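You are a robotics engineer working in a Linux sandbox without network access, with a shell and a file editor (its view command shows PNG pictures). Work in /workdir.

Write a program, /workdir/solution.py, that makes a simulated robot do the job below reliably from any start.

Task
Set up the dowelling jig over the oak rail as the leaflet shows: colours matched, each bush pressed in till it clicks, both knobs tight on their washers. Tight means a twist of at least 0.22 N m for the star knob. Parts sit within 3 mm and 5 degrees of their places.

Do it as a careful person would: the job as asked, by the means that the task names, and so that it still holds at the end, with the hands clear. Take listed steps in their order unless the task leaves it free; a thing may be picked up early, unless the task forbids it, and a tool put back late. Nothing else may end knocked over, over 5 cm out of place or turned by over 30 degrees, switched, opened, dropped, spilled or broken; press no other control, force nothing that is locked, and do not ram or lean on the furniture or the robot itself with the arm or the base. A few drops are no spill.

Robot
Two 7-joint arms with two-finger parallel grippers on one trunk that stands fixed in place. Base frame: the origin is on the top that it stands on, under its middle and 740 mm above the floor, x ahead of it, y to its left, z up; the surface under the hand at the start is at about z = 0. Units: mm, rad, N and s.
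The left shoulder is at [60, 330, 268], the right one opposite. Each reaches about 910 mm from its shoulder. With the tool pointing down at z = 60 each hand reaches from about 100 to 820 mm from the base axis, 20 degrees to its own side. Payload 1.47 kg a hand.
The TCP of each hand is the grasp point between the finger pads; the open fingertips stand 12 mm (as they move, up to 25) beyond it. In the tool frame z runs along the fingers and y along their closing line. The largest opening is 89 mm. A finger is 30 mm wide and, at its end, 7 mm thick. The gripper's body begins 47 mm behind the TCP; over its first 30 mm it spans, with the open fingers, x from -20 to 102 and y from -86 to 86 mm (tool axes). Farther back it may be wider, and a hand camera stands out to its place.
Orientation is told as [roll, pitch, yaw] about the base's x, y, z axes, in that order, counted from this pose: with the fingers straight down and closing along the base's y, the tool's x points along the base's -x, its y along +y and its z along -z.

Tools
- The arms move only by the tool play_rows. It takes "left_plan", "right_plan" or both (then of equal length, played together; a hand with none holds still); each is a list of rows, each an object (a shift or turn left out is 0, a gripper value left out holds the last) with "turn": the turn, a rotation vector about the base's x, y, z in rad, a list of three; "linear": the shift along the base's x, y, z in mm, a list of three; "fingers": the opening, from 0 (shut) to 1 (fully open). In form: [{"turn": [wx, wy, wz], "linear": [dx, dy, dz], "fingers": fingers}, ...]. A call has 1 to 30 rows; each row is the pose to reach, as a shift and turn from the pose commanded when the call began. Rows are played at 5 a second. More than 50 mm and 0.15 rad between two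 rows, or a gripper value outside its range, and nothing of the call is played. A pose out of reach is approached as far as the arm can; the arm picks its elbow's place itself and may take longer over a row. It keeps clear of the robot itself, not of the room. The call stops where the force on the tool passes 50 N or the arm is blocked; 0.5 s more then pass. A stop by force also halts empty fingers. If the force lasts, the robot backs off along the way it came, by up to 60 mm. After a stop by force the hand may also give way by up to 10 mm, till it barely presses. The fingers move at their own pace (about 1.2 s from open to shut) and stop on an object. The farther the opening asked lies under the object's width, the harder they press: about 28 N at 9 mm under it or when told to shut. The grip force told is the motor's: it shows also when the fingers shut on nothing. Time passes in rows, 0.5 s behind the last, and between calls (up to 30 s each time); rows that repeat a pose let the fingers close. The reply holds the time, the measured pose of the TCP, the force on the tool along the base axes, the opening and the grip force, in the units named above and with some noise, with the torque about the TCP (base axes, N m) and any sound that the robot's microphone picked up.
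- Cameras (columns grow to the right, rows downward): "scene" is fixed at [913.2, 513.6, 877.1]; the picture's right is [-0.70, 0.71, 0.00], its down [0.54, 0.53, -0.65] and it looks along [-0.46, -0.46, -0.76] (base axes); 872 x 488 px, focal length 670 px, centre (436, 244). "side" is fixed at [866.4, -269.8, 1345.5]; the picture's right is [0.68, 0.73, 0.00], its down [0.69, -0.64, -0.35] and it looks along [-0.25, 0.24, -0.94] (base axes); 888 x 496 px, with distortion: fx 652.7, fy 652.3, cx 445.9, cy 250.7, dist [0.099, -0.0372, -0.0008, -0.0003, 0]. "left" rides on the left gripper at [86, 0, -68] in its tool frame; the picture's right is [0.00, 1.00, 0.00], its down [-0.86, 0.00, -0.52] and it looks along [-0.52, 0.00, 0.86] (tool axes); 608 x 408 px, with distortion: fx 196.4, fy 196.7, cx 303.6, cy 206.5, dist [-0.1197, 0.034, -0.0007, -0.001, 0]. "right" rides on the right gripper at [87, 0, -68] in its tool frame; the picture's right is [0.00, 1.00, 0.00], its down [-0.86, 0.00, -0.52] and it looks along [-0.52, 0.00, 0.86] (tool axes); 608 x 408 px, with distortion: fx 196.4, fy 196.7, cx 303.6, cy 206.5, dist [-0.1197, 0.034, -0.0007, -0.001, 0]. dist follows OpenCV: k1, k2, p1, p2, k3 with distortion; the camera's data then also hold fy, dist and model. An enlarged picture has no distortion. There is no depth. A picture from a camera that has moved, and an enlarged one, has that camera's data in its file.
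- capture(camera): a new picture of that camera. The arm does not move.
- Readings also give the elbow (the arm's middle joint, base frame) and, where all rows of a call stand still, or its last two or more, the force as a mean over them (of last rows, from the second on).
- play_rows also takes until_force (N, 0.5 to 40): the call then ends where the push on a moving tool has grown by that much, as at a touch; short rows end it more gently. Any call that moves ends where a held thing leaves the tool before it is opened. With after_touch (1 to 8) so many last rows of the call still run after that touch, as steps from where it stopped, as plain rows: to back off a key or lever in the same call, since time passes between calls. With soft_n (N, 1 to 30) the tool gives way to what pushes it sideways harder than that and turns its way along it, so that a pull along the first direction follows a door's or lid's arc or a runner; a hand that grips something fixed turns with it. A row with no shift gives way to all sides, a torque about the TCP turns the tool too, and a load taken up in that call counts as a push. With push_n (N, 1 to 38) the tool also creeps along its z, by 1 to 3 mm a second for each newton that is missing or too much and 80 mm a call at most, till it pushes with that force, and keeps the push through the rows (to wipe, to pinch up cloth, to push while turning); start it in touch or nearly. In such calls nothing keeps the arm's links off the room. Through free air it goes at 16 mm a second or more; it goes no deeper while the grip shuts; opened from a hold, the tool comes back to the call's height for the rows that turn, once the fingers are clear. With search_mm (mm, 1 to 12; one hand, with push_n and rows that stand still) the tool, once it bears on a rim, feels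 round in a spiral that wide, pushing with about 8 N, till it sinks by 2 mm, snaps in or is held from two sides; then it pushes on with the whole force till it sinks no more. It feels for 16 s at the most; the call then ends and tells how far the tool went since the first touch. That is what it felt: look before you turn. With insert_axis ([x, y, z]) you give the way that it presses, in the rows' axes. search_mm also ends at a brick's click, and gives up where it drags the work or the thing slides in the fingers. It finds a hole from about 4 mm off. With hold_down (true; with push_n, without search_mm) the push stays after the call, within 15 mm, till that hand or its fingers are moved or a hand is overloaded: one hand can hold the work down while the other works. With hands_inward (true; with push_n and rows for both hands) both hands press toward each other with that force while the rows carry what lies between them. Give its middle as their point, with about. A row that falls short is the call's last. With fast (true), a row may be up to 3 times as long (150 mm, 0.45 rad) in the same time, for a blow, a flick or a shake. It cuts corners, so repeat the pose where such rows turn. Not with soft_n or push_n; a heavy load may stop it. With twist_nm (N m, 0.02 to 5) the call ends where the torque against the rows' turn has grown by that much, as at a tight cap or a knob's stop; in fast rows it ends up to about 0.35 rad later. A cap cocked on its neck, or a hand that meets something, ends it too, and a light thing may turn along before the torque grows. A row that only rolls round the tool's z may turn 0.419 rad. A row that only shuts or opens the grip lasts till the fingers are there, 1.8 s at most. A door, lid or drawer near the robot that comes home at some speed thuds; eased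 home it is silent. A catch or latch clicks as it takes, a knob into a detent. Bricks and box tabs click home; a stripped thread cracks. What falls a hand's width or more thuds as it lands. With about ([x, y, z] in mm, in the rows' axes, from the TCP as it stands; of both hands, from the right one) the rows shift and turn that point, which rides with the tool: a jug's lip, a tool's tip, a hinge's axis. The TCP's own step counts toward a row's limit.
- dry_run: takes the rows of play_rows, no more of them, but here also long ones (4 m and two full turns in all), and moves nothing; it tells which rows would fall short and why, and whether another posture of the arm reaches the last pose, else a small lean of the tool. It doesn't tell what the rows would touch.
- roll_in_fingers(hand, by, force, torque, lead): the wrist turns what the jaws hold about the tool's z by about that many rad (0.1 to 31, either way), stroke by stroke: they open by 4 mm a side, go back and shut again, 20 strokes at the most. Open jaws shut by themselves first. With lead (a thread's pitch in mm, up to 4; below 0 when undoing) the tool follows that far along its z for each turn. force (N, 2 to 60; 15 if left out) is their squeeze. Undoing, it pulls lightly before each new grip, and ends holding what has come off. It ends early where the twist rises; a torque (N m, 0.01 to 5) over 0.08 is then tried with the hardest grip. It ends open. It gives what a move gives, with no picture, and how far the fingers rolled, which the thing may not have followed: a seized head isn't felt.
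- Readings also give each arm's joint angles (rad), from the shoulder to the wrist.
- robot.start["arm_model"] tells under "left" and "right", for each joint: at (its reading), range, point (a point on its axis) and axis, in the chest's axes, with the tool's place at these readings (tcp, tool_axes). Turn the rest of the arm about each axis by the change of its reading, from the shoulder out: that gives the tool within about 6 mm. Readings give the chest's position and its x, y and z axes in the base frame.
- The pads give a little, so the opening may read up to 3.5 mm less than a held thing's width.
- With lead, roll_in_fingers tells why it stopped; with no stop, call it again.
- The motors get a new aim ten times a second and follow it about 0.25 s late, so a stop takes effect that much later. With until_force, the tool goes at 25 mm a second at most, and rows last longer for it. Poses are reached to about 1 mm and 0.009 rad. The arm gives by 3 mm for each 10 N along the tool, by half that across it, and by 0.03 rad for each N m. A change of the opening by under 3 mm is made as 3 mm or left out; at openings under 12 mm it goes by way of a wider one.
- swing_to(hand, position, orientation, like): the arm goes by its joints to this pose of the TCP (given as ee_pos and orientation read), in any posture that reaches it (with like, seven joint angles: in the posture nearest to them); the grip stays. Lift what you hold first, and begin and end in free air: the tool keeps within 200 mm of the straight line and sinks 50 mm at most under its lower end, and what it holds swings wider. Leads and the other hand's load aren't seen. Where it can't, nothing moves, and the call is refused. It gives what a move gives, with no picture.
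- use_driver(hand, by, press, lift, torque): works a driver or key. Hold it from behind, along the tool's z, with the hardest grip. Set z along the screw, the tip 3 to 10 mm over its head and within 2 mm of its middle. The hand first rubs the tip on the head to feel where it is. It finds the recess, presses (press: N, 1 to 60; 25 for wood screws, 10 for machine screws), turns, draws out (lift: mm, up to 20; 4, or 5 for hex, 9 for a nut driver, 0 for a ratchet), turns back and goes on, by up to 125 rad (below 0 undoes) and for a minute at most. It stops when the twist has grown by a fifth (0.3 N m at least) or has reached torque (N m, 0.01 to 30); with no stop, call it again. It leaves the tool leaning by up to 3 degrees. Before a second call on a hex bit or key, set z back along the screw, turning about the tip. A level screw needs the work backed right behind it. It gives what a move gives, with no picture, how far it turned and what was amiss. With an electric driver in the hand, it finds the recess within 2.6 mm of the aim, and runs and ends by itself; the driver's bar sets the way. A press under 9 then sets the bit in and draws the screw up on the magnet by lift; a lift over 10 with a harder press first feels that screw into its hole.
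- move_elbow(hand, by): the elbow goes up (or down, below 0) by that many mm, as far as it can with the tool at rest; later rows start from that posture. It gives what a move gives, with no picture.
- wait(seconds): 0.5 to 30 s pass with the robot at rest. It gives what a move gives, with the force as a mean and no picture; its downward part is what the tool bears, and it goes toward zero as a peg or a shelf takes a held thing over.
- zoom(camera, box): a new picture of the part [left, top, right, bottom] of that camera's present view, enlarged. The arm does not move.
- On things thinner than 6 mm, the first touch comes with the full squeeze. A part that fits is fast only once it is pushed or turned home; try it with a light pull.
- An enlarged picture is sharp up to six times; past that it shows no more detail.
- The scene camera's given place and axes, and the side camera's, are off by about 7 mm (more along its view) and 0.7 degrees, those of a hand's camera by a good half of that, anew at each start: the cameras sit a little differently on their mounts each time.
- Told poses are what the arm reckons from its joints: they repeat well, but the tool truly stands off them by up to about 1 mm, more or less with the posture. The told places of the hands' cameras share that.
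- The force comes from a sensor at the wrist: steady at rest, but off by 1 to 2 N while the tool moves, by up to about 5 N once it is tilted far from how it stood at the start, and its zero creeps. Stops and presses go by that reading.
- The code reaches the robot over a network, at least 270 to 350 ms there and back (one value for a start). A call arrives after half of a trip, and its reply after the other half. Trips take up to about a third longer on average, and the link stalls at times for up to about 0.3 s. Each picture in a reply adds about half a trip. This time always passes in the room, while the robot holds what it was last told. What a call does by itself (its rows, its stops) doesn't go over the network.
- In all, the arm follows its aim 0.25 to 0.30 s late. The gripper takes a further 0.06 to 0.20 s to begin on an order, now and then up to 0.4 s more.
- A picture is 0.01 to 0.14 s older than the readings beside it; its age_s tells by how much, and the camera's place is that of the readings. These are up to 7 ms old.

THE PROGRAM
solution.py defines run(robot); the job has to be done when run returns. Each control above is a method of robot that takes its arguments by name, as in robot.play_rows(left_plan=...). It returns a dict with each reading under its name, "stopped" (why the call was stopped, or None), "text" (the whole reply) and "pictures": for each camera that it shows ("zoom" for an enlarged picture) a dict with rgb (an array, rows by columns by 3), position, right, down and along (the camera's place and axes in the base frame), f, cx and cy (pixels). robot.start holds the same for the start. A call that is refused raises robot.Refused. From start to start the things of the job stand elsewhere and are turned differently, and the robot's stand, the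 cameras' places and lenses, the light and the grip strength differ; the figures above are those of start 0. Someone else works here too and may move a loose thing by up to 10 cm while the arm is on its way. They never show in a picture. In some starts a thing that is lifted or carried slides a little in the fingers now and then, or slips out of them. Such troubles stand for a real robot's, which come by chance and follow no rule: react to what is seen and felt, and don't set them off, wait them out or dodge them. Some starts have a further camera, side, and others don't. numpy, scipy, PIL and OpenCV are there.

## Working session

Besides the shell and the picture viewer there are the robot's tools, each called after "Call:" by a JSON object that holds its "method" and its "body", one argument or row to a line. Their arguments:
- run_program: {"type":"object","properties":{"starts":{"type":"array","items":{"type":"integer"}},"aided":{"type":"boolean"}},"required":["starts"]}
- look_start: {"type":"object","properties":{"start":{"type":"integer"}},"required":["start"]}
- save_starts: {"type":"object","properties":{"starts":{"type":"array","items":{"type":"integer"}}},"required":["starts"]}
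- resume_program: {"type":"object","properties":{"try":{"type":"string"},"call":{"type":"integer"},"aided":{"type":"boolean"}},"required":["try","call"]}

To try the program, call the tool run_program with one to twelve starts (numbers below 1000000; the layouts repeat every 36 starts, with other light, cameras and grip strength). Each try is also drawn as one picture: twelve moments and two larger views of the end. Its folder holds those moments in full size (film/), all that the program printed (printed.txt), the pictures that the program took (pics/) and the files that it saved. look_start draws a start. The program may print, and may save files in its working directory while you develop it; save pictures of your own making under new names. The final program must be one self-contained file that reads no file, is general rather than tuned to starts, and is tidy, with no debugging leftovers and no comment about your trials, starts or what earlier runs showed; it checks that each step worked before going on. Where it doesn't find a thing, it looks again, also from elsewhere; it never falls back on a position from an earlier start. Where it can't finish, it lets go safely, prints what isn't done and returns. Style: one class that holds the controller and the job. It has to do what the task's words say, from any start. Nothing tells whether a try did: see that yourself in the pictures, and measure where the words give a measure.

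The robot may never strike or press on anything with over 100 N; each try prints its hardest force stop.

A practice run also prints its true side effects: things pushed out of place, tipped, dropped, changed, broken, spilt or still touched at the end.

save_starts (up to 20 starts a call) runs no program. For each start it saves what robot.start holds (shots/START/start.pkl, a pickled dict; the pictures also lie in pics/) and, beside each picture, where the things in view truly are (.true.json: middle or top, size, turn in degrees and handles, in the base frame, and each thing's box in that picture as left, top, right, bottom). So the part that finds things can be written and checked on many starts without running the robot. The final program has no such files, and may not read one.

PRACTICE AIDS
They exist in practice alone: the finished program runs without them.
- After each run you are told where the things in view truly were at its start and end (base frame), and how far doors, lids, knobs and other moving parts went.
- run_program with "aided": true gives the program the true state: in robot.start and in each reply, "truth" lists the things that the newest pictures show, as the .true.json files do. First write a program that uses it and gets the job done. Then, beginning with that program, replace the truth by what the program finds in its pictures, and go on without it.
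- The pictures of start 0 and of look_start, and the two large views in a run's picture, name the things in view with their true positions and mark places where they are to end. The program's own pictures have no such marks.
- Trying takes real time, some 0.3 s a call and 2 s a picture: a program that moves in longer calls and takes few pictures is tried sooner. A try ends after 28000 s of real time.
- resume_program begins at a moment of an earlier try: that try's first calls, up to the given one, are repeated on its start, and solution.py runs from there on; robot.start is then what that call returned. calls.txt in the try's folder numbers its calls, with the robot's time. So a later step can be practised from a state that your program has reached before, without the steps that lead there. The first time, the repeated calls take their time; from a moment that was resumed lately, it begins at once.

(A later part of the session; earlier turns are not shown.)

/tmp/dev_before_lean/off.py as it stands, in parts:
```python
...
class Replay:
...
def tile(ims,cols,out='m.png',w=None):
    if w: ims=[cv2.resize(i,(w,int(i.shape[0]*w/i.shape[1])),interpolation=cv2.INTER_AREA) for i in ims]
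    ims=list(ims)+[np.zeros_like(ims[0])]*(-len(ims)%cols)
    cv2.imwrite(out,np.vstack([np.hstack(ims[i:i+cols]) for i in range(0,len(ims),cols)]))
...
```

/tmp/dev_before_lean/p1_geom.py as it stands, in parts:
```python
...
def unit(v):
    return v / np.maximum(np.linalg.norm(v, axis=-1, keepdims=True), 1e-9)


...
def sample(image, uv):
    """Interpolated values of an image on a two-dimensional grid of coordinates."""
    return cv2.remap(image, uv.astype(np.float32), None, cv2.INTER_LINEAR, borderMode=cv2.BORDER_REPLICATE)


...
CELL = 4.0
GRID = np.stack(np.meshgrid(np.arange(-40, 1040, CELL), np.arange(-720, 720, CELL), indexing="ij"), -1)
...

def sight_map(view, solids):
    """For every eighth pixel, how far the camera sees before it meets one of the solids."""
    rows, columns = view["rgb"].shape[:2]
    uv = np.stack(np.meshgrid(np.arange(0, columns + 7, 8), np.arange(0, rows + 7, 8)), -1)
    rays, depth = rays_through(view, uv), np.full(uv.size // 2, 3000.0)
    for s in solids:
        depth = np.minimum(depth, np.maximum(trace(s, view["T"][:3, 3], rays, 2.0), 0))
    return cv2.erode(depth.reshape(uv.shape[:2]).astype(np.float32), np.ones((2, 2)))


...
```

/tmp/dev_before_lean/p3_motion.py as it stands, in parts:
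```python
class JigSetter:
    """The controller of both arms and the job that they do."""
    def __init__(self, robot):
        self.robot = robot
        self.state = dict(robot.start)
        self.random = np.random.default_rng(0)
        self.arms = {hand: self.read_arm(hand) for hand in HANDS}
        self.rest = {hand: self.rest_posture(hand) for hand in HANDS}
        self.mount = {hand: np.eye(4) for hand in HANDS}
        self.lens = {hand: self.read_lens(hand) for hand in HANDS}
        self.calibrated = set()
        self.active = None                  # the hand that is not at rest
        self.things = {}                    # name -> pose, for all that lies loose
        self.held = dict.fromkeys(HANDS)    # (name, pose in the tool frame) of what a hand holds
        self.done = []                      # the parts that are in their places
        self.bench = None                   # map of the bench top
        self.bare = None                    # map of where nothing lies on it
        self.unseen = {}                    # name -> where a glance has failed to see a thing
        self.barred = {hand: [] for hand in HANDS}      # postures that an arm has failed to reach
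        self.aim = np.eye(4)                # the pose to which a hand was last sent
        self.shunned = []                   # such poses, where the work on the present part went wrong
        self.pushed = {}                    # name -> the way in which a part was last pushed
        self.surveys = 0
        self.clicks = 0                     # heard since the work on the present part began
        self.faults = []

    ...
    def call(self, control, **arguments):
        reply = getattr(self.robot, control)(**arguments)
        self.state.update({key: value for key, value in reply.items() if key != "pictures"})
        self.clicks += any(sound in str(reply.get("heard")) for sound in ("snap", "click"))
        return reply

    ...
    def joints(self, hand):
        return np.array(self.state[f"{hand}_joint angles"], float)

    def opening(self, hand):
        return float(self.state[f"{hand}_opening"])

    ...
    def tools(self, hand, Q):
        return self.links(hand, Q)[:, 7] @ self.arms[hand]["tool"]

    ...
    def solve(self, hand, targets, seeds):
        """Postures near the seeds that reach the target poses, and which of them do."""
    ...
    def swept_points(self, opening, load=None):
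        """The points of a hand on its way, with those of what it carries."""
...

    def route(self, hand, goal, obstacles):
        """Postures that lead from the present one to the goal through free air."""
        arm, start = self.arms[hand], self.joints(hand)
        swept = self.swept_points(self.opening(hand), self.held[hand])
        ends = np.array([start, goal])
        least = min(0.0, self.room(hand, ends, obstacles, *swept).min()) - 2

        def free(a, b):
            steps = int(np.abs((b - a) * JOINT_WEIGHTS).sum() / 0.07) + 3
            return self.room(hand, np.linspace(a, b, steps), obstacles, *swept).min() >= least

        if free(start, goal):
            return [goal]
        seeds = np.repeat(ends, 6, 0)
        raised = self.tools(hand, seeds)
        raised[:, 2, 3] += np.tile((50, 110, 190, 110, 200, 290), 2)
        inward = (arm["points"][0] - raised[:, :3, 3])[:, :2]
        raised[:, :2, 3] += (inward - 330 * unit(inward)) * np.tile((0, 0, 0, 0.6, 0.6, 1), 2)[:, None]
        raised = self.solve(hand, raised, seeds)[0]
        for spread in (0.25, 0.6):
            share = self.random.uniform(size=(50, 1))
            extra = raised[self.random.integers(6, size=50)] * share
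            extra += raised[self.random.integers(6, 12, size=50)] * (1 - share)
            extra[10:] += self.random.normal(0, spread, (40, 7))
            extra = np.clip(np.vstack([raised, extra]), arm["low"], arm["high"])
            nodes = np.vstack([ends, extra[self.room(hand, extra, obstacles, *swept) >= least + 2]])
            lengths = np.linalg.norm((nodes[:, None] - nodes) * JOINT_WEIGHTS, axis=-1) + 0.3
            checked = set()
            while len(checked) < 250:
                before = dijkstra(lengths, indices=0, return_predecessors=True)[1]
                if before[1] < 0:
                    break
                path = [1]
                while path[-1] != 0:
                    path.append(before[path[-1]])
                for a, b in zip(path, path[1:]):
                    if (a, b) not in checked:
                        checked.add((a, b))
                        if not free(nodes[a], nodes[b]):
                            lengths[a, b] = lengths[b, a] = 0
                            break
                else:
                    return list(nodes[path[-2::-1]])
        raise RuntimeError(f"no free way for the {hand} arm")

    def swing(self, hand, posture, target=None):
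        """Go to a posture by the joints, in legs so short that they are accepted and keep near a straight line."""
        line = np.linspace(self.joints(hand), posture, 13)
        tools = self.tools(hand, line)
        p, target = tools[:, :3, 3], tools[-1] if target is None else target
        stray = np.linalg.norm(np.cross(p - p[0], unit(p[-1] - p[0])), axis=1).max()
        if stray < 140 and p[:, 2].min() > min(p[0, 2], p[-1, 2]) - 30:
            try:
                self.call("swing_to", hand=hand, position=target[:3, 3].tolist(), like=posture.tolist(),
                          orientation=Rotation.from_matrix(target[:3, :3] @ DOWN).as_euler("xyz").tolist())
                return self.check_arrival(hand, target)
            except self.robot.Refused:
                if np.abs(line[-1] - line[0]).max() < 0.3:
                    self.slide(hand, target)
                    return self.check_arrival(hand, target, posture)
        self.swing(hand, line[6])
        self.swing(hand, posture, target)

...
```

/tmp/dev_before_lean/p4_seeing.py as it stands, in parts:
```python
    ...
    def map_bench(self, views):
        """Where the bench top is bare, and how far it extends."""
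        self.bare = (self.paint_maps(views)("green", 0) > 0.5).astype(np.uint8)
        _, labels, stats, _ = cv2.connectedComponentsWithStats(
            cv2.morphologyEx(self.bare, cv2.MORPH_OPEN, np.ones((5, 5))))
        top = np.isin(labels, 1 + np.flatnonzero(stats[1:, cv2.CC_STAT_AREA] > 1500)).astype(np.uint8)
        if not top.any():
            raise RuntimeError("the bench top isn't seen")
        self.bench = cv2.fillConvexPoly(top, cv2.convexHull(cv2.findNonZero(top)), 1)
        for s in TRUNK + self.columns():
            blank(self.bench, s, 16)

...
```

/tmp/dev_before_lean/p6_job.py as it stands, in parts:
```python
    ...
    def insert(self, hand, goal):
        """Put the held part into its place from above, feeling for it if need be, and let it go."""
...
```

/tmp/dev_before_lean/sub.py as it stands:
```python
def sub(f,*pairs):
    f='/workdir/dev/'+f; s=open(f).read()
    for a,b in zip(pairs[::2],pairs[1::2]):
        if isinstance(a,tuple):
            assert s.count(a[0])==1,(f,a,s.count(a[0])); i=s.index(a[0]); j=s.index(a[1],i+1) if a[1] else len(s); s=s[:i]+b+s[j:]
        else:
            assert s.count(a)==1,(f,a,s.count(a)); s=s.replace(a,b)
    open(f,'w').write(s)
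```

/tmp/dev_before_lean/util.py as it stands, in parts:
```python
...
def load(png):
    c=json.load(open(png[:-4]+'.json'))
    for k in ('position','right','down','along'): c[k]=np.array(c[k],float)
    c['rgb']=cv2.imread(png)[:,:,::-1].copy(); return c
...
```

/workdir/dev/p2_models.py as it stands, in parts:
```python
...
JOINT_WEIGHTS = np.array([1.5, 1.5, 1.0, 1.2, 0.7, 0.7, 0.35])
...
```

View /workdir/runs/030_start31/film.png

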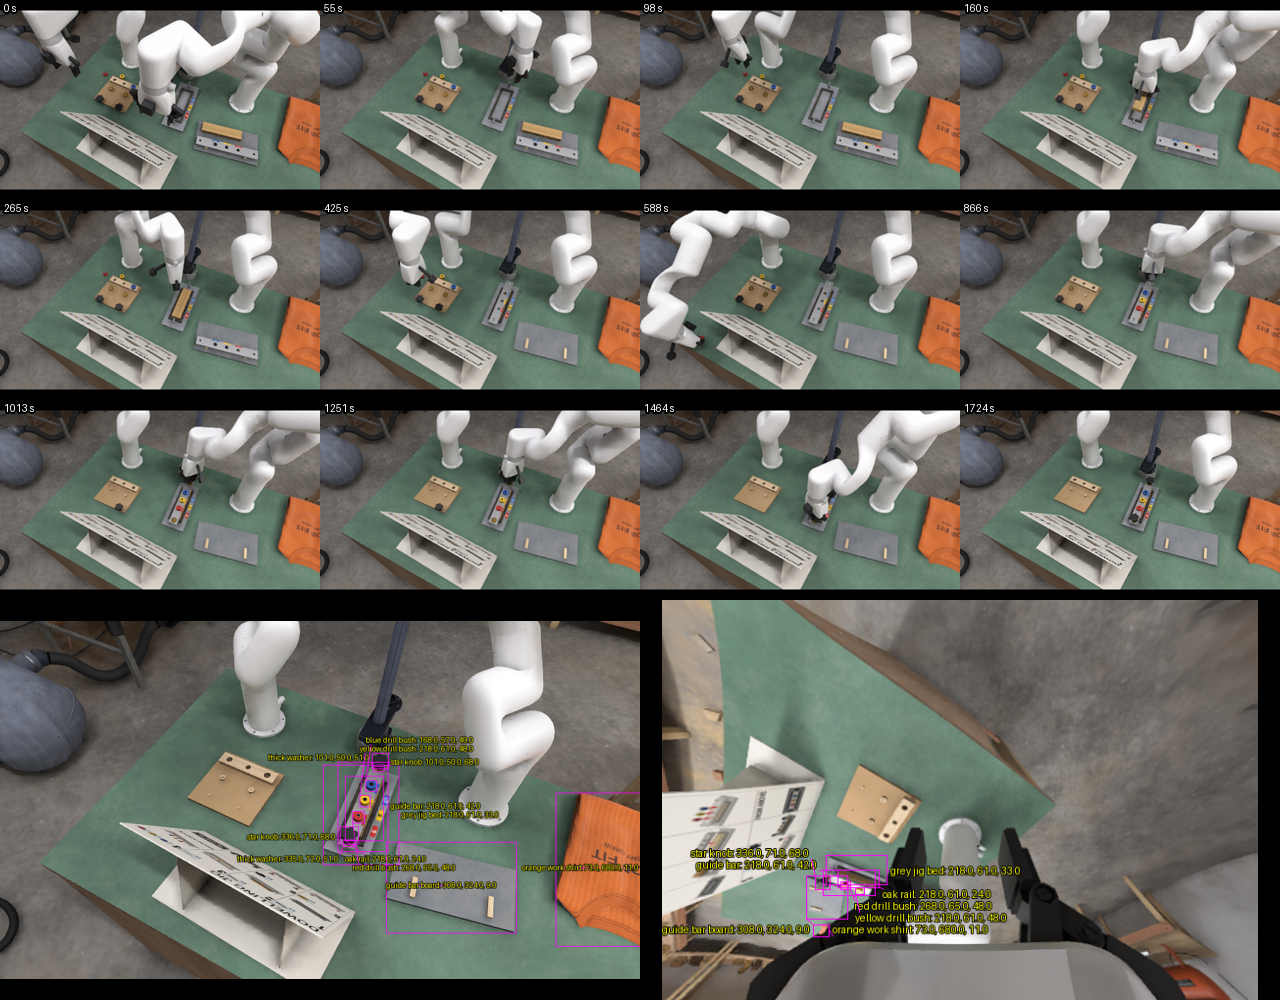

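```bash
cd /workdir; python3 - <<'E'
import json,glob,collections
d=collections.defaultdict(set)
for f in glob.glob('shots/*/**/*.true.json',recursive=True):
    x=json.load(open(f)); x=x if isinstance(x,list) else x.get('things',x)
    for t in x:
        if 'drill bush' in t['name'] and not t.get('tilt'): d[t['name']].add((t['centre'][2],str(t.get('size'))))
for k,v in d.items(): print(k,v)
E
cat runs/030_start33/printed.txt; head -5 runs/030_start33/calls.txt; ls runs/030_start33 runs/030_start33/pics | head -20
```

```text
red drill bush {(21.0, '[26.0, 26.0, 23.0]'), (23.0, '[26.0, 26.0, 23.0]'), (12.0, '[26.0, 26.0, 23.0]')}
blue drill bush {(21.0, '[26.0, 26.0, 23.0]'), (23.0, '[26.0, 26.0, 23.0]'), (12.0, '[26.0, 26.0, 23.0]')}
yellow drill bush {(21.0, '[26.0, 26.0, 23.0]'), (23.0, '[26.0, 26.0, 23.0]'), (12.0, '[26.0, 26.0, 23.0]')}
Setback: the fingers didn't close on the yellow as planned.
The jig is set up.
1 1.1 s play_rows
2 3.2 s play_rows
3 7.5 s swing_to
4 9.5 s swing_to
5 9.9 s zoom
runs/030_start33:
calls.txt
film
film.png
pics
printed.txt
solution.py

runs/030_start33/pics:
000_left.json
000_left.png
000_right.json
000_right.png
000_scene.json
000_scene.png
000_side.json
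000_side.png
006_zoom.json
006_zoom.png
007_zoom.json
```

```bash
cd /workdir; for s in 33 34 35; do echo == $s; python3 - <<E
L=[l.split() for l in open('runs/030_start$s/calls.txt')]
s=''.join({'play_rows':'p','swing_to':'s','zoom':'z'}.get(l[3],'?') for l in L)
import re
for m in re.finditer('(s+zzzz){4,}',s): print('overview at',m.start()+1,L[m.start()][1],s[max(0,m.start()-40):m.start()])
E
done; ls runs/030_start33/pics | wc -l; cat runs/030_start33/pics/006_zoom.json
```

```text
== 33
overview at 3 7.5 pp
overview at 193 389.0 zszzpzppppszszpszppppppppppszszpszpppppp
== 34
overview at 3 6.1 pp
overview at 127 238.4 ppszszpszppppzspzpzpzpppppzpppppzppppppp
== 35
overview at 3 6.3 pp
overview at 165 313.1 ppzszzpzppppszszpszppppppppszszpszpppppp
374
{"position": [204.8, 220.3, 479.6], "right": [0.0011, 1.0, -0.0019], "down": [0.9231, -0.0002, 0.3845], "along": [0.3845, -0.0022, -0.9231], "f": 354.7, "cx": 566.0, "cy": 413.7, "age_s": 0.048}
```

```bash
cd /workdir; cat > dev/seq.py <<'E'
"""pictures of a clean run by call number: python3 dev/seq.py run cols width call..."""
import sys,glob,os,cv2,numpy as np
d='/workdir/runs/'+sys.argv[1]
L=[l.split() for l in open(d+'/calls.txt')]
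z=[int(l[0]) for l in L if l[3]=='zoom']
files=sorted((f for f in glob.glob(d+'/pics/*_zoom.png')),key=lambda f:int(os.path.basename(f).split('_')[0]))
at=dict(zip(z,files)); cols,w=int(sys.argv[2]),int(sys.argv[3])
a,b=map(int,sys.argv[4:6]); ims=[]
for c in z:
    if a<=c<=b:
        im=cv2.resize(cv2.imread(at[c]),(w,w*2//3),interpolation=cv2.INTER_AREA); cv2.putText(im,str(c),(4,18),0,0.6,(255,255,255),2); ims.append(im); print(c,os.path.basename(at[c]))
ims+=[np.zeros_like(ims[0])]*(-len(ims)%cols)
cv2.imwrite(sys.argv[6] if len(sys.argv)>6 else '/workdir/m.png',np.vstack([np.hstack(ims[i:i+cols]) for i in range(0,len(ims),cols)]))
E
python3 dev/seq.py 030_start33 3 420 180 192 /tmp/a.png; python3 dev/seq.py 030_start35 3 420 152 164 /tmp/b.png; python3 -c "
import cv2,numpy as np
cv2.imwrite('m.png',np.vstack([cv2.imread('/tmp/a.png'),cv2.imread('/tmp/b.png')]))"; sed -n 183,194p runs/030_start33/calls.txt | tr '\n' ';'
```

```text
181 213_zoom.png
183 216_zoom.png
186 219_zoom.png
153 184_zoom.png
155 186_zoom.png
158 190_zoom.png
183 362.1 s zoom;184 367.6 s play_rows;185 370.7 s swing_to;186 371.1 s zoom;187 374.4 s play_rows;188 377.2 s play_rows;189 379.0 s play_rows;190 381.0 s play_rows;191 383.7 s play_rows;192 386.8 s play_rows;193 389.0 s swing_to;194 393.1 s swing_to;
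```

View /workdir/m.png

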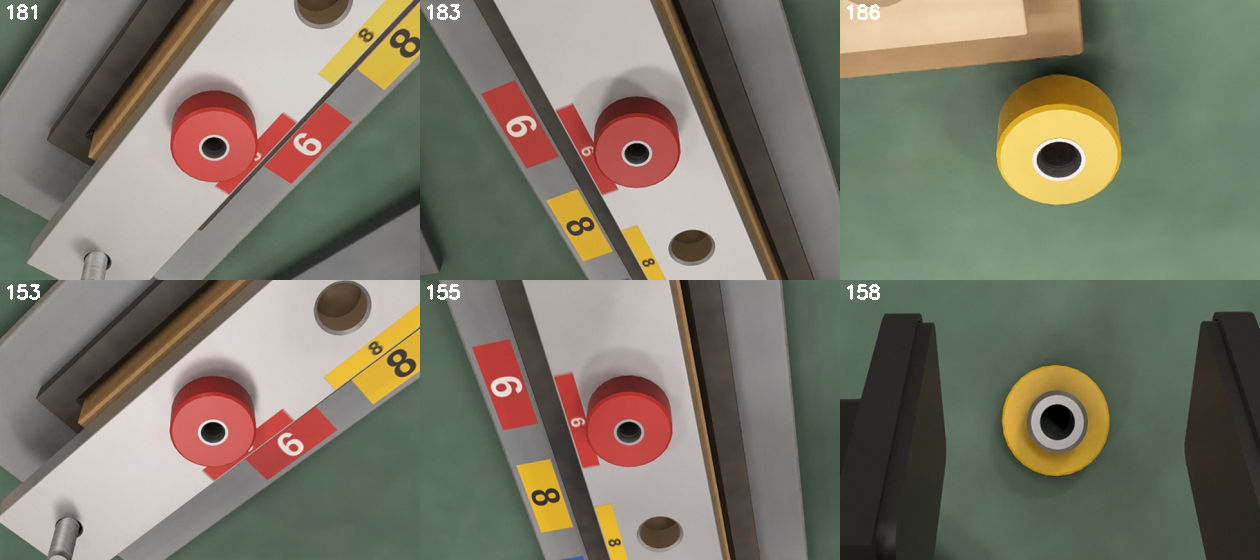

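```bash
cd /workdir; cat > /tmp/t46.py <<'E'
import sys,glob,os,cv2,json,numpy as np
np.set_printoptions(precision=0,suppress=True)
for run,a,b in(('030_start33',186,262),('030_start35',158,232)):
    d='/workdir/runs/'+run
    L=[l.split() for l in open(d+'/calls.txt')]
    z=[int(l[0]) for l in L if l[3]=='zoom']
    files=sorted((f for f in glob.glob(d+'/pics/*_zoom.png')),key=lambda f:int(os.path.basename(f).split('_')[0]))
    for c,f in zip(z,files):
        if a<=c<=b:
            im=cv2.imread(f).astype(float); J=json.load(open(f[:-3]+'json'))
            if J['f']<600: continue
            m=((im[...,2]>1.7*im[...,0])&(im[...,1]>1.5*im[...,0])&(im[...,1]>0.65*im[...,2])&(im[...,2]>110)).astype(np.uint8)
            n,lab,st,ce=cv2.connectedComponentsWithStats(m)
            out=[]
            for i in range(1,n):
                if st[i,4]>4000:
                    r=np.array(J['right'])*(ce[i,0]-J['cx'])+np.array(J['down'])*(ce[i,1]-J['cy'])+np.array(J['along'])*J['f']
                    p=np.array(J['position']); out.append((p+r*(14-p[2])/r[2])[:2])
            print(run,c,*out)
E
python3 /tmp/t46.py | awk 'NF>2'
```

```text
030_start33 186 [ 498. -432.]
030_start33 217 [ 535. -328.]
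030_start33 218 [ 474. -269.]
030_start33 228 [ 415. -403.]
030_start33 230 [ 410. -405.]
030_start33 232 [ 540. -331.]
030_start33 233 [ 475. -266.]
030_start33 234 [ 540. -331.]
030_start33 235 [ 475. -266.]
030_start33 237 [ 538. -330.]
030_start33 238 [ 473. -265.]
030_start33 239 [ 538. -330.]
030_start33 240 [ 473. -265.]
030_start33 243 [ 411. -404.]
030_start33 248 [ 358. -596.]
030_start33 251 [ 463. -568.]
030_start33 257 [ 472. -554.]
030_start33 259 [ 475. -552.]
030_start33 262 [ 476. -552.]
030_start35 158 [ 745. -476.]
030_start35 189 [ 654. -431.]
030_start35 190 [ 584. -367.]
030_start35 194 [ 644. -447.]
030_start35 195 [ 577. -380.]
030_start35 198 [ 691. -511.]
030_start35 201 [ 684. -513.] [ 647. -424.]
030_start35 205 [ 685. -509.]
030_start35 210 [ 678. -517.]
030_start35 218 [ 462. -588.]
030_start35 220 [ 471. -589.]
030_start35 223 [ 461. -588.]
030_start35 228 [ 469. -598.]
030_start35 232 [ 275. -307.]
```

```bash
cd /workdir; python3 dev/seq.py 030_start34 3 420 95 126; sed -n 88,127p runs/030_start34/calls.txt | awk '{printf "%s:%s:%s ",$1,$2,substr($4,1,1)}'; echo; sed -n 150,200p runs/030_start34/calls.txt | awk '{printf "%s:%s:%s ",$1,$2,substr($4,1,1)}'
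```

```text
95 119_zoom.png
100 125_zoom.png
103 128_zoom.png
105 130_zoom.png
107 133_zoom.png
113 140_zoom.png
119 147_zoom.png
88:162.9:p 89:164.9:s 90:165.3:z 91:168.5:s 92:168.8:z 93:170.8:p 94:174.2:s 95:174.5:z 96:177.0:p 97:179.7:p 98:181.7:p 99:184.3:p 100:184.7:z 101:188.0:s 102:190.5:p 103:190.8:z 104:192.7:p 105:193.1:z 106:195.2:p 107:195.5:z 108:197.5:p 109:199.0:p 110:204.3:p 111:205.7:p 112:207.0:p 113:207.3:z 114:209.0:p 115:210.6:p 116:215.7:p 117:217.2:p 118:218.5:p 119:218.8:z 120:220.6:p 121:222.1:p 122:227.7:p 123:229.2:p 124:230.3:p 125:233.2:p 126:235.8:p 127:238.4:s 
150:278.4:s 151:281.1:s 152:283.6:s 153:283.9:z 154:284.4:z 155:285.0:z 156:285.5:z 157:289.5:s 158:289.9:z 159:290.4:z 160:290.9:z 161:291.4:z 162:297.4:s 163:297.8:z 164:298.3:z 165:301.3:s 166:301.7:z 167:302.2:z 168:306.0:s 169:306.4:z 170:309.5:s 171:309.8:z 172:315.0:s 173:315.3:z 174:315.9:z 175:316.4:z 176:316.8:z 177:319.5:s 178:319.8:z 179:320.4:z 180:320.9:z 181:321.4:z 182:324.5:z 183:327.4:s 184:329.9:s 185:333.1:s 186:335.1:p 187:335.4:z 188:337.6:p 189:337.9:z 190:340.3:p 191:340.6:z 192:342.3:p 193:345.2:p 194:346.6:p 195:349.4:p 196:351.3:s 197:351.7:z 198:354.9:s 199:355.2:z 200:360.9:p 
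```

View /workdir/m.png

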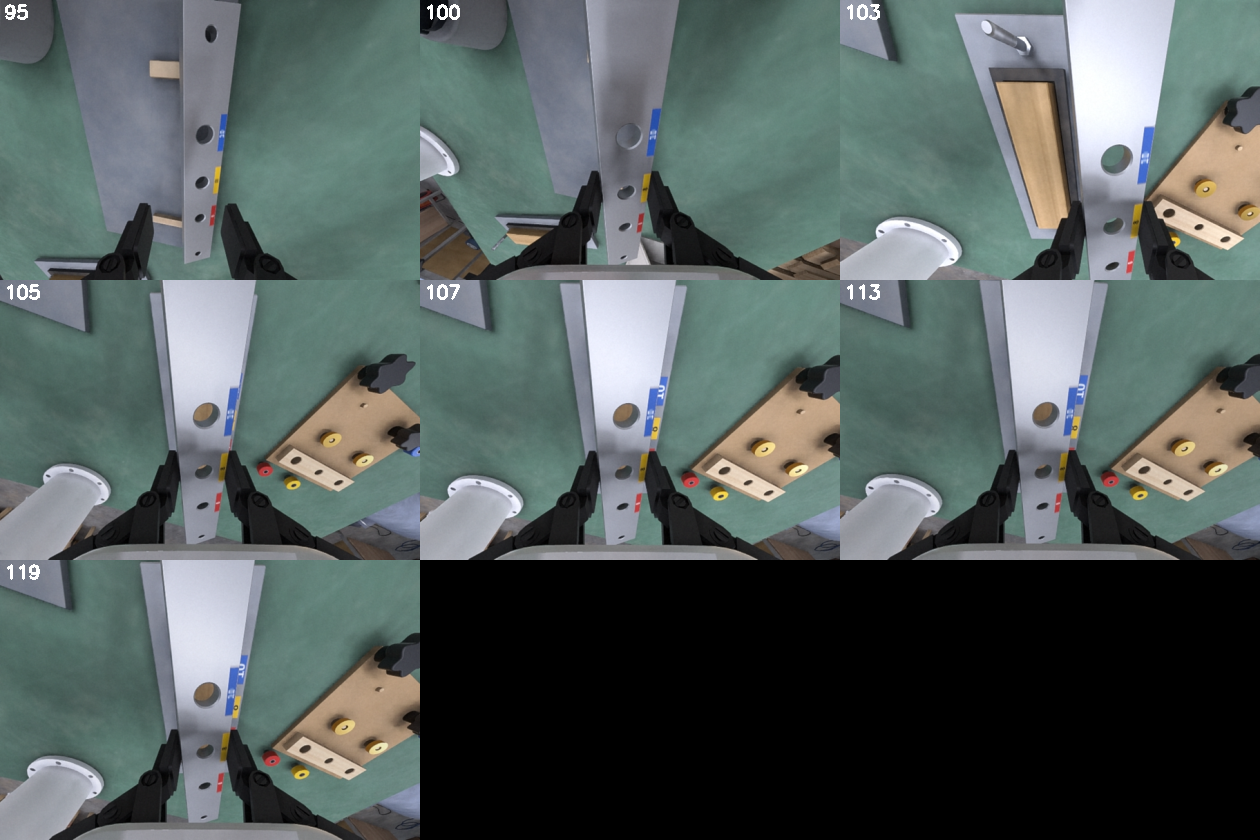

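```bash
cd /workdir; cat > /tmp/t47.py <<'E'
import glob,re,collections
st=collections.defaultdict(list)
for f in sorted(glob.glob('runs/02[0-9]_*/out.txt')):
    name=None; low=[]; srch=0
    for l in open(f):
        w=l.split()
        if len(w)<3: continue
        if w[2]=='PLAN' and w[3]!='PUSH': name=w[3]
        if w[2]=='glance' and w[3]=='bed': low=[]; srch=0
        if w[2]=='lower': low.append(float(w[3]))
        if w[2]=='.' and ('sank' in l or 'search' in l or 'felt' in l or 'spiral' in l or 'gave up' in l): srch+=1
        if w[2]=='insert' or (w[2]=='!!' and w[3]=='insert'):
            st[name].append((f[5:-8],low,srch,w[2]=='!!'))
for k,v in st.items():
    print(k,len(v),'no search',sum(x[2]==0 and len(x[1])==1 for x in v),'one',sum(len(x[1])==1 for x in v))
    for x in v:
        if len(x[1])>1: print('    ',x)
E
python3 /tmp/t47.py
```

```text
rail 21 no search 1 one 1
     ('021_start40', [1.3, -0.1], 0, False)
     ('021_start43', [4.8, -0.0], 0, False)
     ('021_start44', [2.8, -0.3], 0, False)
     ('021_start45', [0.9, 0.1], 0, False)
     ('021_start53', [3.9, -0.5, 1.9, 1.9, 1.9, 1.9, 9.7, 1.7, 2.0, 1.5, 2.0, 0.1, 1.9, 0.6, 1.7, 1.6, 1.9, -0.3], 0, False)
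     ('021_start54', [1.0, 0.5], 0, False)
     ('021_start57', [6.1, 0.5], 1, False)
     ('022_start37', [3.0, -0.6], 0, False)
     ('022_start38', [5.3, 0.4], 0, False)
     ('022_start47', [1.7, -0.3], 0, False)
     ('022_start50', [3.6, -0.5], 0, False)
     ('022_start55', [5.7, -0.0], 0, False)
     ('022_start58', [2.6, 0.1], 0, False)
     ('022_start60', [3.9, -0.1], 0, False)
     ('022_start89', [5.0, 1.9, 1.8, -0.1], 0, False)
     ('024_start30', [2.2, -0.2], 0, False)
     ('028_start27', [1.7, -0.3], 0, False)
     ('028_start28', [1.9, 0.1, 0.3], 0, False)
     ('028_start30', [1.5, 0.1], 0, False)
     ('028_start48', [6.8, -0.3], 1, False)
bar 20 no search 0 one 0
     ('021_start40', [2.1, -0.9], 0, False)
     ('021_start43', [1.7, 0.8, 27.7, 0.3], 0, False)
     ('021_start44', [1.3, 0.2], 0, False)
     ('021_start45', [1.6, 0.1, 0.4], 0, False)
     ('021_start53', [1.4, 0.8], 0, False)
     ('021_start54', [1.4, -0.6], 0, False)
     ('021_start57', [1.5, 0.2], 0, False)
     ('022_start37', [1.2, 0.1, 5.4, -0.1], 0, False)
     ('022_start38', [2.5, 0.4], 0, False)
     ('022_start47', [2.1, 0.1], 0, False)
     ('022_start50', [30.4, -1.4, 6.0, -0.5], 0, False)
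     ('022_start55', [1.9, -0.7], 0, False)
     ('022_start58', [8.2, -0.8], 1, False)
     ('022_start60', [2.2, 0.0, 6.3, -0.3, 1.8, 0.0], 0, False)
     ('022_start89', [0.9, 0.6], 0, False)
     ('024_start30', [29.8, 73.9], 0, False)
     ('028_start27', [1.1, 0.4], 0, False)
     ('028_start28', [1.3, 0.4], 0, False)
     ('028_start30', [6.2, 0.7, 5.6, 0.1, 5.9, -0.6, 4.3, -0.6], 0, False)
     ('028_start48', [1.7, -0.3], 0, False)
red 19 no search 0 one 0
     ('021_start40', [3.3, 7.5, -0.7], 0, False)
     ('021_start43', [3.0, 7.4, -0.1], 0, False)
     ('021_start44', [8.1, 8.2, -0.1, 6.4, 0.2], 1, False)
     ('021_start45', [10.4, 7.4, -0.5, 8.9, -0.2], 1, False)
     ('021_start53', [10.0, 7.5, -0.5], 1, False)
     ('021_start54', [3.1, 8.0, -0.3, 3.2, -0.3], 0, False)
     ('021_start57', [10.2, 7.0, -0.5, 6.0, -0.9], 1, False)
     ('022_start37', [0.7, 7.6, 0.4], 0, False)
     ('022_start38', [10.2, 6.8, -0.2, 0.8], 1, False)
     ('022_start47', [2.3, 6.8, -0.1], 0, False)
     ('022_start50', [11.5, 7.1, -0.2], 1, False)
     ('022_start55', [11.3, 7.9, -0.5], 1, False)
     ('022_start58', [8.9, 9.0, 0.0, 2.5, 0.3], 0, False)
     ('022_start60', [2.5, 8.4, -0.3, 4.8, -0.3], 0, False)
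     ('022_start89', [9.1, 8.1, 0.3], 1, False)
     ('028_start27', [10.3, 8.5, -0.5], 1, False)
     ('028_start28', [10.3, 8.0, -0.8], 1, False)
     ('028_start30', [9.3, 8.8, 0.3], 1, False)
     ('028_start48', [2.4, 7.2, 0.3], 0, False)
yellow 19 no search 0 one 0
     ('021_start40', [12.0, 7.4, 0.9], 1, False)
     ('021_start43', [10.4, 7.5, -0.1], 1, False)
     ('021_start44', [9.6, 7.7, -0.1], 1, False)
     ('021_start45', [2.2, 8.0, 0.7], 0, False)
     ('021_start53', [10.0, 7.8, -0.1], 1, False)
     ('021_start54', [10.2, 7.9, 0.0], 0, False)
     ('021_start57', [3.6, 7.2, 0.2, 7.2, -0.1], 0, False)
     ('022_start37', [3.0, 7.2, 0.3, 3.0, -0.7, 7.0, -0.2], 0, False)
     ('022_start38', [1.2, 7.7, -0.1], 0, False)
     ('022_start47', [10.1, 7.1, -0.1], 1, False)
     ('022_start50', [1.3, 8.3, -0.0], 0, False)
     ('022_start55', [10.7, 8.1, -0.3], 1, False)
     ('022_start58', [3.5, 9.0, 0.1, 6.0, -0.3], 0, False)
     ('022_start60', [2.2, 7.8, 0.4], 0, False)
     ('022_start89', [3.4, 8.0, -0.7], 0, False)
     ('028_start28', [4.8, 8.0, 0.6], 0, False)
     ('028_start30', [2.7, 9.0, -0.2], 0, False)
     ('028_start48', [1.4, 7.7, 0.2], 0, False)
     ('029_start27', [9.6, 8.5], 1, False)
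blue 19 no search 0 one 0
     ('021_start40', [9.7, 7.5, 0.4], 1, False)
     ('021_start43', [1.2, 6.4, 0.1], 0, True)
     ('021_start43', [9.3, 7.6, 0.0], 1, False)
     ('021_start44', [5.5, 8.1, 0.6], 0, False)
     ('021_start45', [9.5, 8.0, -0.4], 1, False)
     ('021_start53', [10.7, 8.0, -0.2], 1, False)
     ('021_start54', [8.7, 7.7, 0.5], 1, False)
     ('021_start57', [9.7, 6.9, 0.2], 1, False)
     ('022_start37', [2.0, 7.7, 0.4], 0, False)
     ('022_start38', [8.9, 7.9, -0.1], 1, False)
     ('022_start47', [10.0, 7.1, 0.3], 1, False)
     ('022_start50', [10.8, 8.1, -0.3], 1, False)
     ('022_start55', [9.8, 7.6, -0.6], 1, False)
     ('022_start58', [9.8, 8.7, 0.7], 1, False)
     ('022_start60', [8.8, 8.2, -0.1], 1, False)
     ('022_start89', [8.3, 8.3, -0.9], 1, False)
     ('028_start28', [1.5, 7.4, -0.6], 0, False)
     ('028_start30', [2.8, 7.9, 0.4], 0, False)
     ('028_start48', [1.2, 8.0, -0.4], 0, False)
washer 36 no search 1 one 1
     ('021_start40', [3.3, -0.0], 0, False)
     ('021_start40', [3.5, -0.2], 0, False)
     ('021_start43', [3.1, 0.0], 0, False)
     ('021_start43', [1.8, 0.6], 0, False)
     ('021_start44', [3.4, -0.2], 0, False)
     ('021_start44', [3.7, 0.3], 0, False)
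     ('021_start45', [18.6, -0.1], 0, False)
     ('021_start45', [18.3, -0.9], 1, False)
     ('021_start54', [1.7, -0.3], 0, False)
     ('021_start54', [4.4, 0.5], 0, False)
     ('021_start57', [1.8, 0.0], 0, False)
     ('021_start57', [2.5, -0.0], 0, False)
     ('022_start37', [3.5, -0.2], 0, False)
     ('022_start37', [3.5, 0.5], 0, False)
     ('022_start38', [3.2, 0.1], 0, False)
     ('022_start38', [3.6, -0.1], 0, False)
     ('022_start47', [1.9, 0.3], 0, False)
     ('022_start47', [1.2, 0.1], 0, False)
     ('022_start50', [18.7, 0.2], 1, False)
     ('022_start50', [2.1, 0.2], 0, False)
     ('022_start55', [19.0, 0.2], 1, False)
     ('022_start55', [17.3, -0.2], 1, False)
     ('022_start58', [21.7, 0.6], 0, False)
     ('022_start58', [2.9, 0.3], 0, False)
     ('022_start60', [22.6, -0.5], 1, False)
     ('022_start60', [3.8, -0.2], 0, False)
     ('022_start89', [14.5, -0.6], 1, False)
     ('022_start89', [3.0, -1.1, -0.1, 10.0, 0.2, 4.0, -0.5], 0, False)
     ('028_start28', [5.8, -0.3], 0, False)
     ('028_start28', [22.0, 20.7, 20.5, -0.2, -0.3], 3, True)
     ('028_start28', [22.1, -0.7], 0, False)
     ('028_start30', [2.5, -0.4], 0, False)
     ('028_start30', [3.2, 0.1], 0, False)
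     ('028_start48', [2.9, -0.3], 0, False)
     ('028_start48', [20.8, 0.2], 1, False)
knob 34 no search 0 one 0
     ('021_start40', [9.0, 0.4, 0.7], 0, False)
     ('021_start40', [13.7, -0.1, -0.1, 0.3], 1, False)
     ('021_start43', [7.5, 0.9, -0.1], 0, False)
     ('021_start43', [7.8, 0.0, -0.2, -0.1], 0, False)
     ('021_start44', [8.0, -0.7, 1.4, 5.1, 0.1], 0, False)
     ('021_start44', [13.9, -0.7, -0.2, -0.0], 1, False)
     ('021_start45', [12.4, 0.4, 0.3], 0, False)
     ('021_start45', [13.2, -0.3, -0.3, 0.2], 1, False)
     ('021_start54', [11.8, -0.3, -0.6], 1, False)
     ('021_start54', [13.3, -1.0, 0.1, 0.7], 1, False)
     ('021_start57', [9.2, 0.9, -0.3], 0, False)
     ('021_start57', [8.3, 0.2, -0.2, -0.6], 0, False)
     ('022_start37', [7.9, 0.5, -0.1], 0, False)
     ('022_start37', [13.4, -0.3, -0.0, -0.5], 1, False)
     ('022_start38', [10.5, -0.4, 0.3], 0, False)
     ('022_start38', [9.6, -0.6, 0.3, -0.2], 0, False)
     ('022_start47', [13.5, 0.3, 0.6, 6.0, 0.6], 1, False)
     ('022_start47', [9.2, 0.4, -0.2, 0.3], 0, False)
     ('022_start50', [7.9, -0.1, 0.0], 0, False)
     ('022_start50', [13.0, -0.1, -0.8, -0.2], 1, False)
     ('022_start55', [13.5, -0.0, -0.1, 7.9, -0.6], 1, False)
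     ('022_start55', [8.4, 0.1, 0.0, 0.5], 0, False)
     ('022_start58', [8.5, 0.7, -0.2], 0, False)
     ('022_start58', [13.0, -0.7, 0.1, 0.3], 1, False)
     ('022_start60', [7.9, -0.4, 0.3], 0, False)
     ('022_start60', [13.1, 0.3, 0.2, -0.4], 1, False)
     ('022_start89', [16.2, 0.4, 0.2], 1, False)
     ('022_start89', [12.6, 0.8, 0.3, -0.6], 1, False)
     ('028_start28', [8.7, 0.1, -0.0], 0, False)
     ('028_start28', [8.8, -0.3, 0.3, -0.4], 0, False)
     ('028_start30', [12.8, -0.2, -0.3], 1, False)
     ('028_start30', [12.4, -0.1, -0.0, 0.0], 1, False)
     ('028_start48', [8.0, -0.4, 0.0], 0, False)
     ('028_start48', [13.6, 0.4, 0.1, -0.7], 1, False)
```

```bash
cd /workdir; cat > /tmp/t48.py <<'E'
exec(open('/workdir/dev/off.py').read())
for d in sorted(glob.glob('runs/02[128]_*')):
    try: sn=pickle.load(open(d+'/snaps.pkl','rb')); rp=Replay(d)
    except Exception as e: continue
    j=JigSetter(rp); log=rp.log; out=[]
    for a,s in enumerate(sn):
        if s['method']=='travel' and s['held'][s['args'][0]]:
            h=s['args'][0]; i=s['i']; end=next(x['i'] for x in sn[a+1:] if x['method'] not in('route',) and x['i']>i)
            Qs=[next(r[h+'_joint angles'] for n,k,r in log[:i][::-1] if 'time_s' in r)]+[r[h+'_joint angles'] for n,k,r in log[i:end] if n=='swing_to' and 'time_s' in r]
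            P=j.tools(h,np.vstack([np.linspace(p,q,15) for p,q in zip(Qs,Qs[1:])]))[:,:3,3] if len(Qs)>1 else None
            if P is None: continue
            b=cv2.fillConvexPoly(s['bench'].copy(),cv2.convexHull(cv2.findNonZero(s['bench'])),1)
            dist=CELL*(cv2.distanceTransform(np.pad(b,1),cv2.DIST_L2,5)-cv2.distanceTransform(1-np.pad(b,1),cv2.DIST_L2,5))[1:-1,1:-1]
            r=sample(dist,(P[None,:,1::-1]-GRID[0,0,::-1])/CELL)[0]
            if r.min()<110 or P[:,2].max()>260: out.append('%s %.0f(%.0f,%.0f) z%.0f'%(s['held'][h][0],r.min(),r[0],r[-1],P[:,2].max()))
    cells=np.argwhere(s['bench']); print(d[5:],GRID[tuple(cells.min(0))],GRID[tuple(cells.max(0))],'; '.join(out))
E
python3 /tmp/t48.py
```

```text
021_start40 [ -36. -568.] [696. 716.] knob 1 186(283,186) z289
021_start43 [  12. -396.] [1036.  400.] 
021_start44 [ -40. -720.] [1036.  644.] knob 2 -26(111,245) z164
021_start45 [   4. -720.] [1028.  716.] washer 2 168(258,168) z322
021_start46 [ -36. -464.] [704. 716.] 
021_start53 [ -36. -720.] [1036.  648.] 
021_start54 [ -36. -416.] [652. 716.] yellow 80(165,80) z113; yellow 96(96,273) z247; washer 2 153(287,153) z315
021_start57 [ -36. -464.] [700. 716.] washer 2 195(340,195) z318
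022_start37 [   4. -720.] [1036.  648.] 
022_start38 [  12. -396.] [1036.  400.] 
022_start47 [ -36. -720.] [1036.  672.] 
022_start50 [ -36. -568.] [700. 716.] 
022_start55 [ -36. -720.] [1032.  704.] 
022_start58 [ -36. -720.] [1036.  644.] 
022_start60 [ -40. -720.] [1016.  716.] yellow 65(168,140) z139
022_start89 [ -36. -720.] [1036.  648.] knob 1 108(108,363) z164
028_start27 [ -40. -720.] [1036.  680.] 
028_start28 [ -40. -720.] [1036.  644.] washer 2 11(11,273) z401; washer 2 273(273,357) z405; washer 2 14(14,141) z371
028_start30 [ -36. -520.] [648. 716.] rail 98(246,234) z492; red 105(105,112) z100
028_start48 [ -36. -720.] [1024.  716.] washer 2 245(344,246) z277
```

```bash
cd /workdir; cp -r dev /tmp/dev_v1; cat > /tmp/e4.py <<'E'
import sys; sys.path.insert(0,'/workdir/dev')
from sub import sub
sub('p1_geom.py','''def sight_map(view, solids):''','''def depth_within(area, points):
    """How far (mm) points lie inside the area that a map marks."""
    depths = CELL * cv2.distanceTransform(np.pad(area, 1), cv2.DIST_L2, 5)
    return sample(depths, np.atleast_2d((points[..., 1::-1] - GRID[0, 0, ::-1]) / CELL + 1)[None])[0]


def sight_map(view, solids):''')
sub('p3_motion.py',('    def route(self','    def swing('),
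'''    def route(self, hand, goal, obstacles):
        """Postures that lead from the present one to the goal through free air, a load if possible over the bench."""
        ends = np.array([self.joints(hand), goal])
        swept = self.swept_points(self.opening(hand), self.held[hand])
        least = min(0.0, self.room(hand, ends, obstacles, *swept).min()) - 2

        def room(Q, inset):
            spare = self.room(hand, Q, obstacles, *swept) - least
            return np.minimum(spare, depth_within(self.top, self.tools(hand, Q)[:, :3, 3]) - inset) if inset else spare

        def free(a, b, inset):
            return room(np.linspace(a, b, int(np.abs((b - a) * JOINT_WEIGHTS).sum() / 0.07) + 3), inset).min() >= 0

        wanted = min(100, 0.8 * depth_within(self.top, self.tools(hand, ends)[:, :3, 3]).min()) if self.held[hand] else 0
        if free(*ends, wanted):
            return [goal]
        for spread, inset in ((0.25, wanted), (0.3, 0), (0.6, 0)):
            stops = self.stops(hand, ends, spread)
            nodes = np.vstack([ends, stops[room(stops, inset) >= 2]])
            lengths = np.linalg.norm((nodes[:, None] - nodes) * JOINT_WEIGHTS, axis=-1) + 0.3
            checked = set()
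            while len(checked) < 250:
                before = dijkstra(lengths, indices=0, return_predecessors=True)[1]
                if before[1] < 0:
                    break
                path = [1]
                while path[-1] != 0:
                    path.append(before[path[-1]])
                for a, b in zip(path, path[1:]):
                    if (a, b) not in checked:
                        checked.add((a, b))
                        if not free(nodes[a], nodes[b], inset):
                            lengths[a, b] = lengths[b, a] = 0
                            break
                else:
                    return list(nodes[path[-2::-1]])
        raise RuntimeError(f"no free way for the {hand} arm")

''',
'''    def route(self''','''    def stops(self, hand, ends, spread):
        """Postures that may serve on the way between two: on the straight line, raised, drawn in, and at random."""
        arm, seeds, line = self.arms[hand], np.repeat(ends, 6, 0), np.linspace(*ends, 5)
        raised, straight = self.tools(hand, seeds), self.tools(hand, line)
        raised[:, 2, 3] += np.tile((50, 110, 190, 110, 200, 290), 2)
        inward = (arm["points"][0] - raised[:, :3, 3])[:, :2]
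        raised[:, :2, 3] += (inward - 330 * unit(inward)) * np.tile((0, 0, 0, 0.6, 0.6, 1), 2)[:, None]
        straight[:, :3, 3] = np.linspace(*straight[[0, -1], :3, 3], 5) + 30 * Z
        raised, straight = self.solve(hand, raised, seeds)[0], self.solve(hand, straight, line)[0]
        share = self.random.uniform(size=(50, 1))
        mixed = raised[self.random.integers(6, size=50)] * share
        mixed += raised[self.random.integers(6, 12, size=50)] * (1 - share)
        mixed[10:] += self.random.normal(0, spread, (40, 7))
        return np.clip(np.vstack([straight[1:-1], raised, mixed]), arm["low"], arm["high"])

    def route(self''',
'''        self.bench = None                   # map of the bench top
''','''        self.top = None                     # map of the bench top
        self.bench = None                   # the same without the robot's own place
''')
sub('p4_seeing.py','''        self.bench = cv2.fillConvexPoly(top, cv2.convexHull(cv2.findNonZero(top)), 1)
''','''        self.top = cv2.fillConvexPoly(top, cv2.convexHull(cv2.findNonZero(top)), 1)
        self.bench = self.top.copy()
''')
E
python3 /tmp/e4.py; grep -n "self.bench\|self.bare" dev/p*.py
```

```text
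dev/p3_motion.py:20:        self.bench = None                   # the same without the robot's own place
dev/p3_motion.py:21:        self.bare = None                    # map of where nothing lies on it
dev/p4_seeing.py:141:        self.bare = (self.paint_maps(views)("green", 0) > 0.5).astype(np.uint8)
dev/p4_seeing.py:143:            cv2.morphologyEx(self.bare, cv2.MORPH_OPEN, np.ones((5, 5))))
dev/p4_seeing.py:148:        self.bench = self.top.copy()
dev/p4_seeing.py:150:            blank(self.bench, s, 16)
dev/p4_seeing.py:162:        seen = sightings(model, heights, self.paint_maps(views), self.bench, 3)
dev/p4_seeing.py:196:                seen = sightings(MODELS[kinds[-1]], (4, 16, 28), self.paint_maps(views), self.bench, wanted + extra)
dev/p5_planning.py:23:        free, model = self.bare * self.bench, MODELS[kind(name)]
dev/p5_planning.py:134:            if room.min() < -1.5 - give or not self.bench[tuple(np.clip(cell, 0, np.array(self.bench.shape) - 1))]:
```

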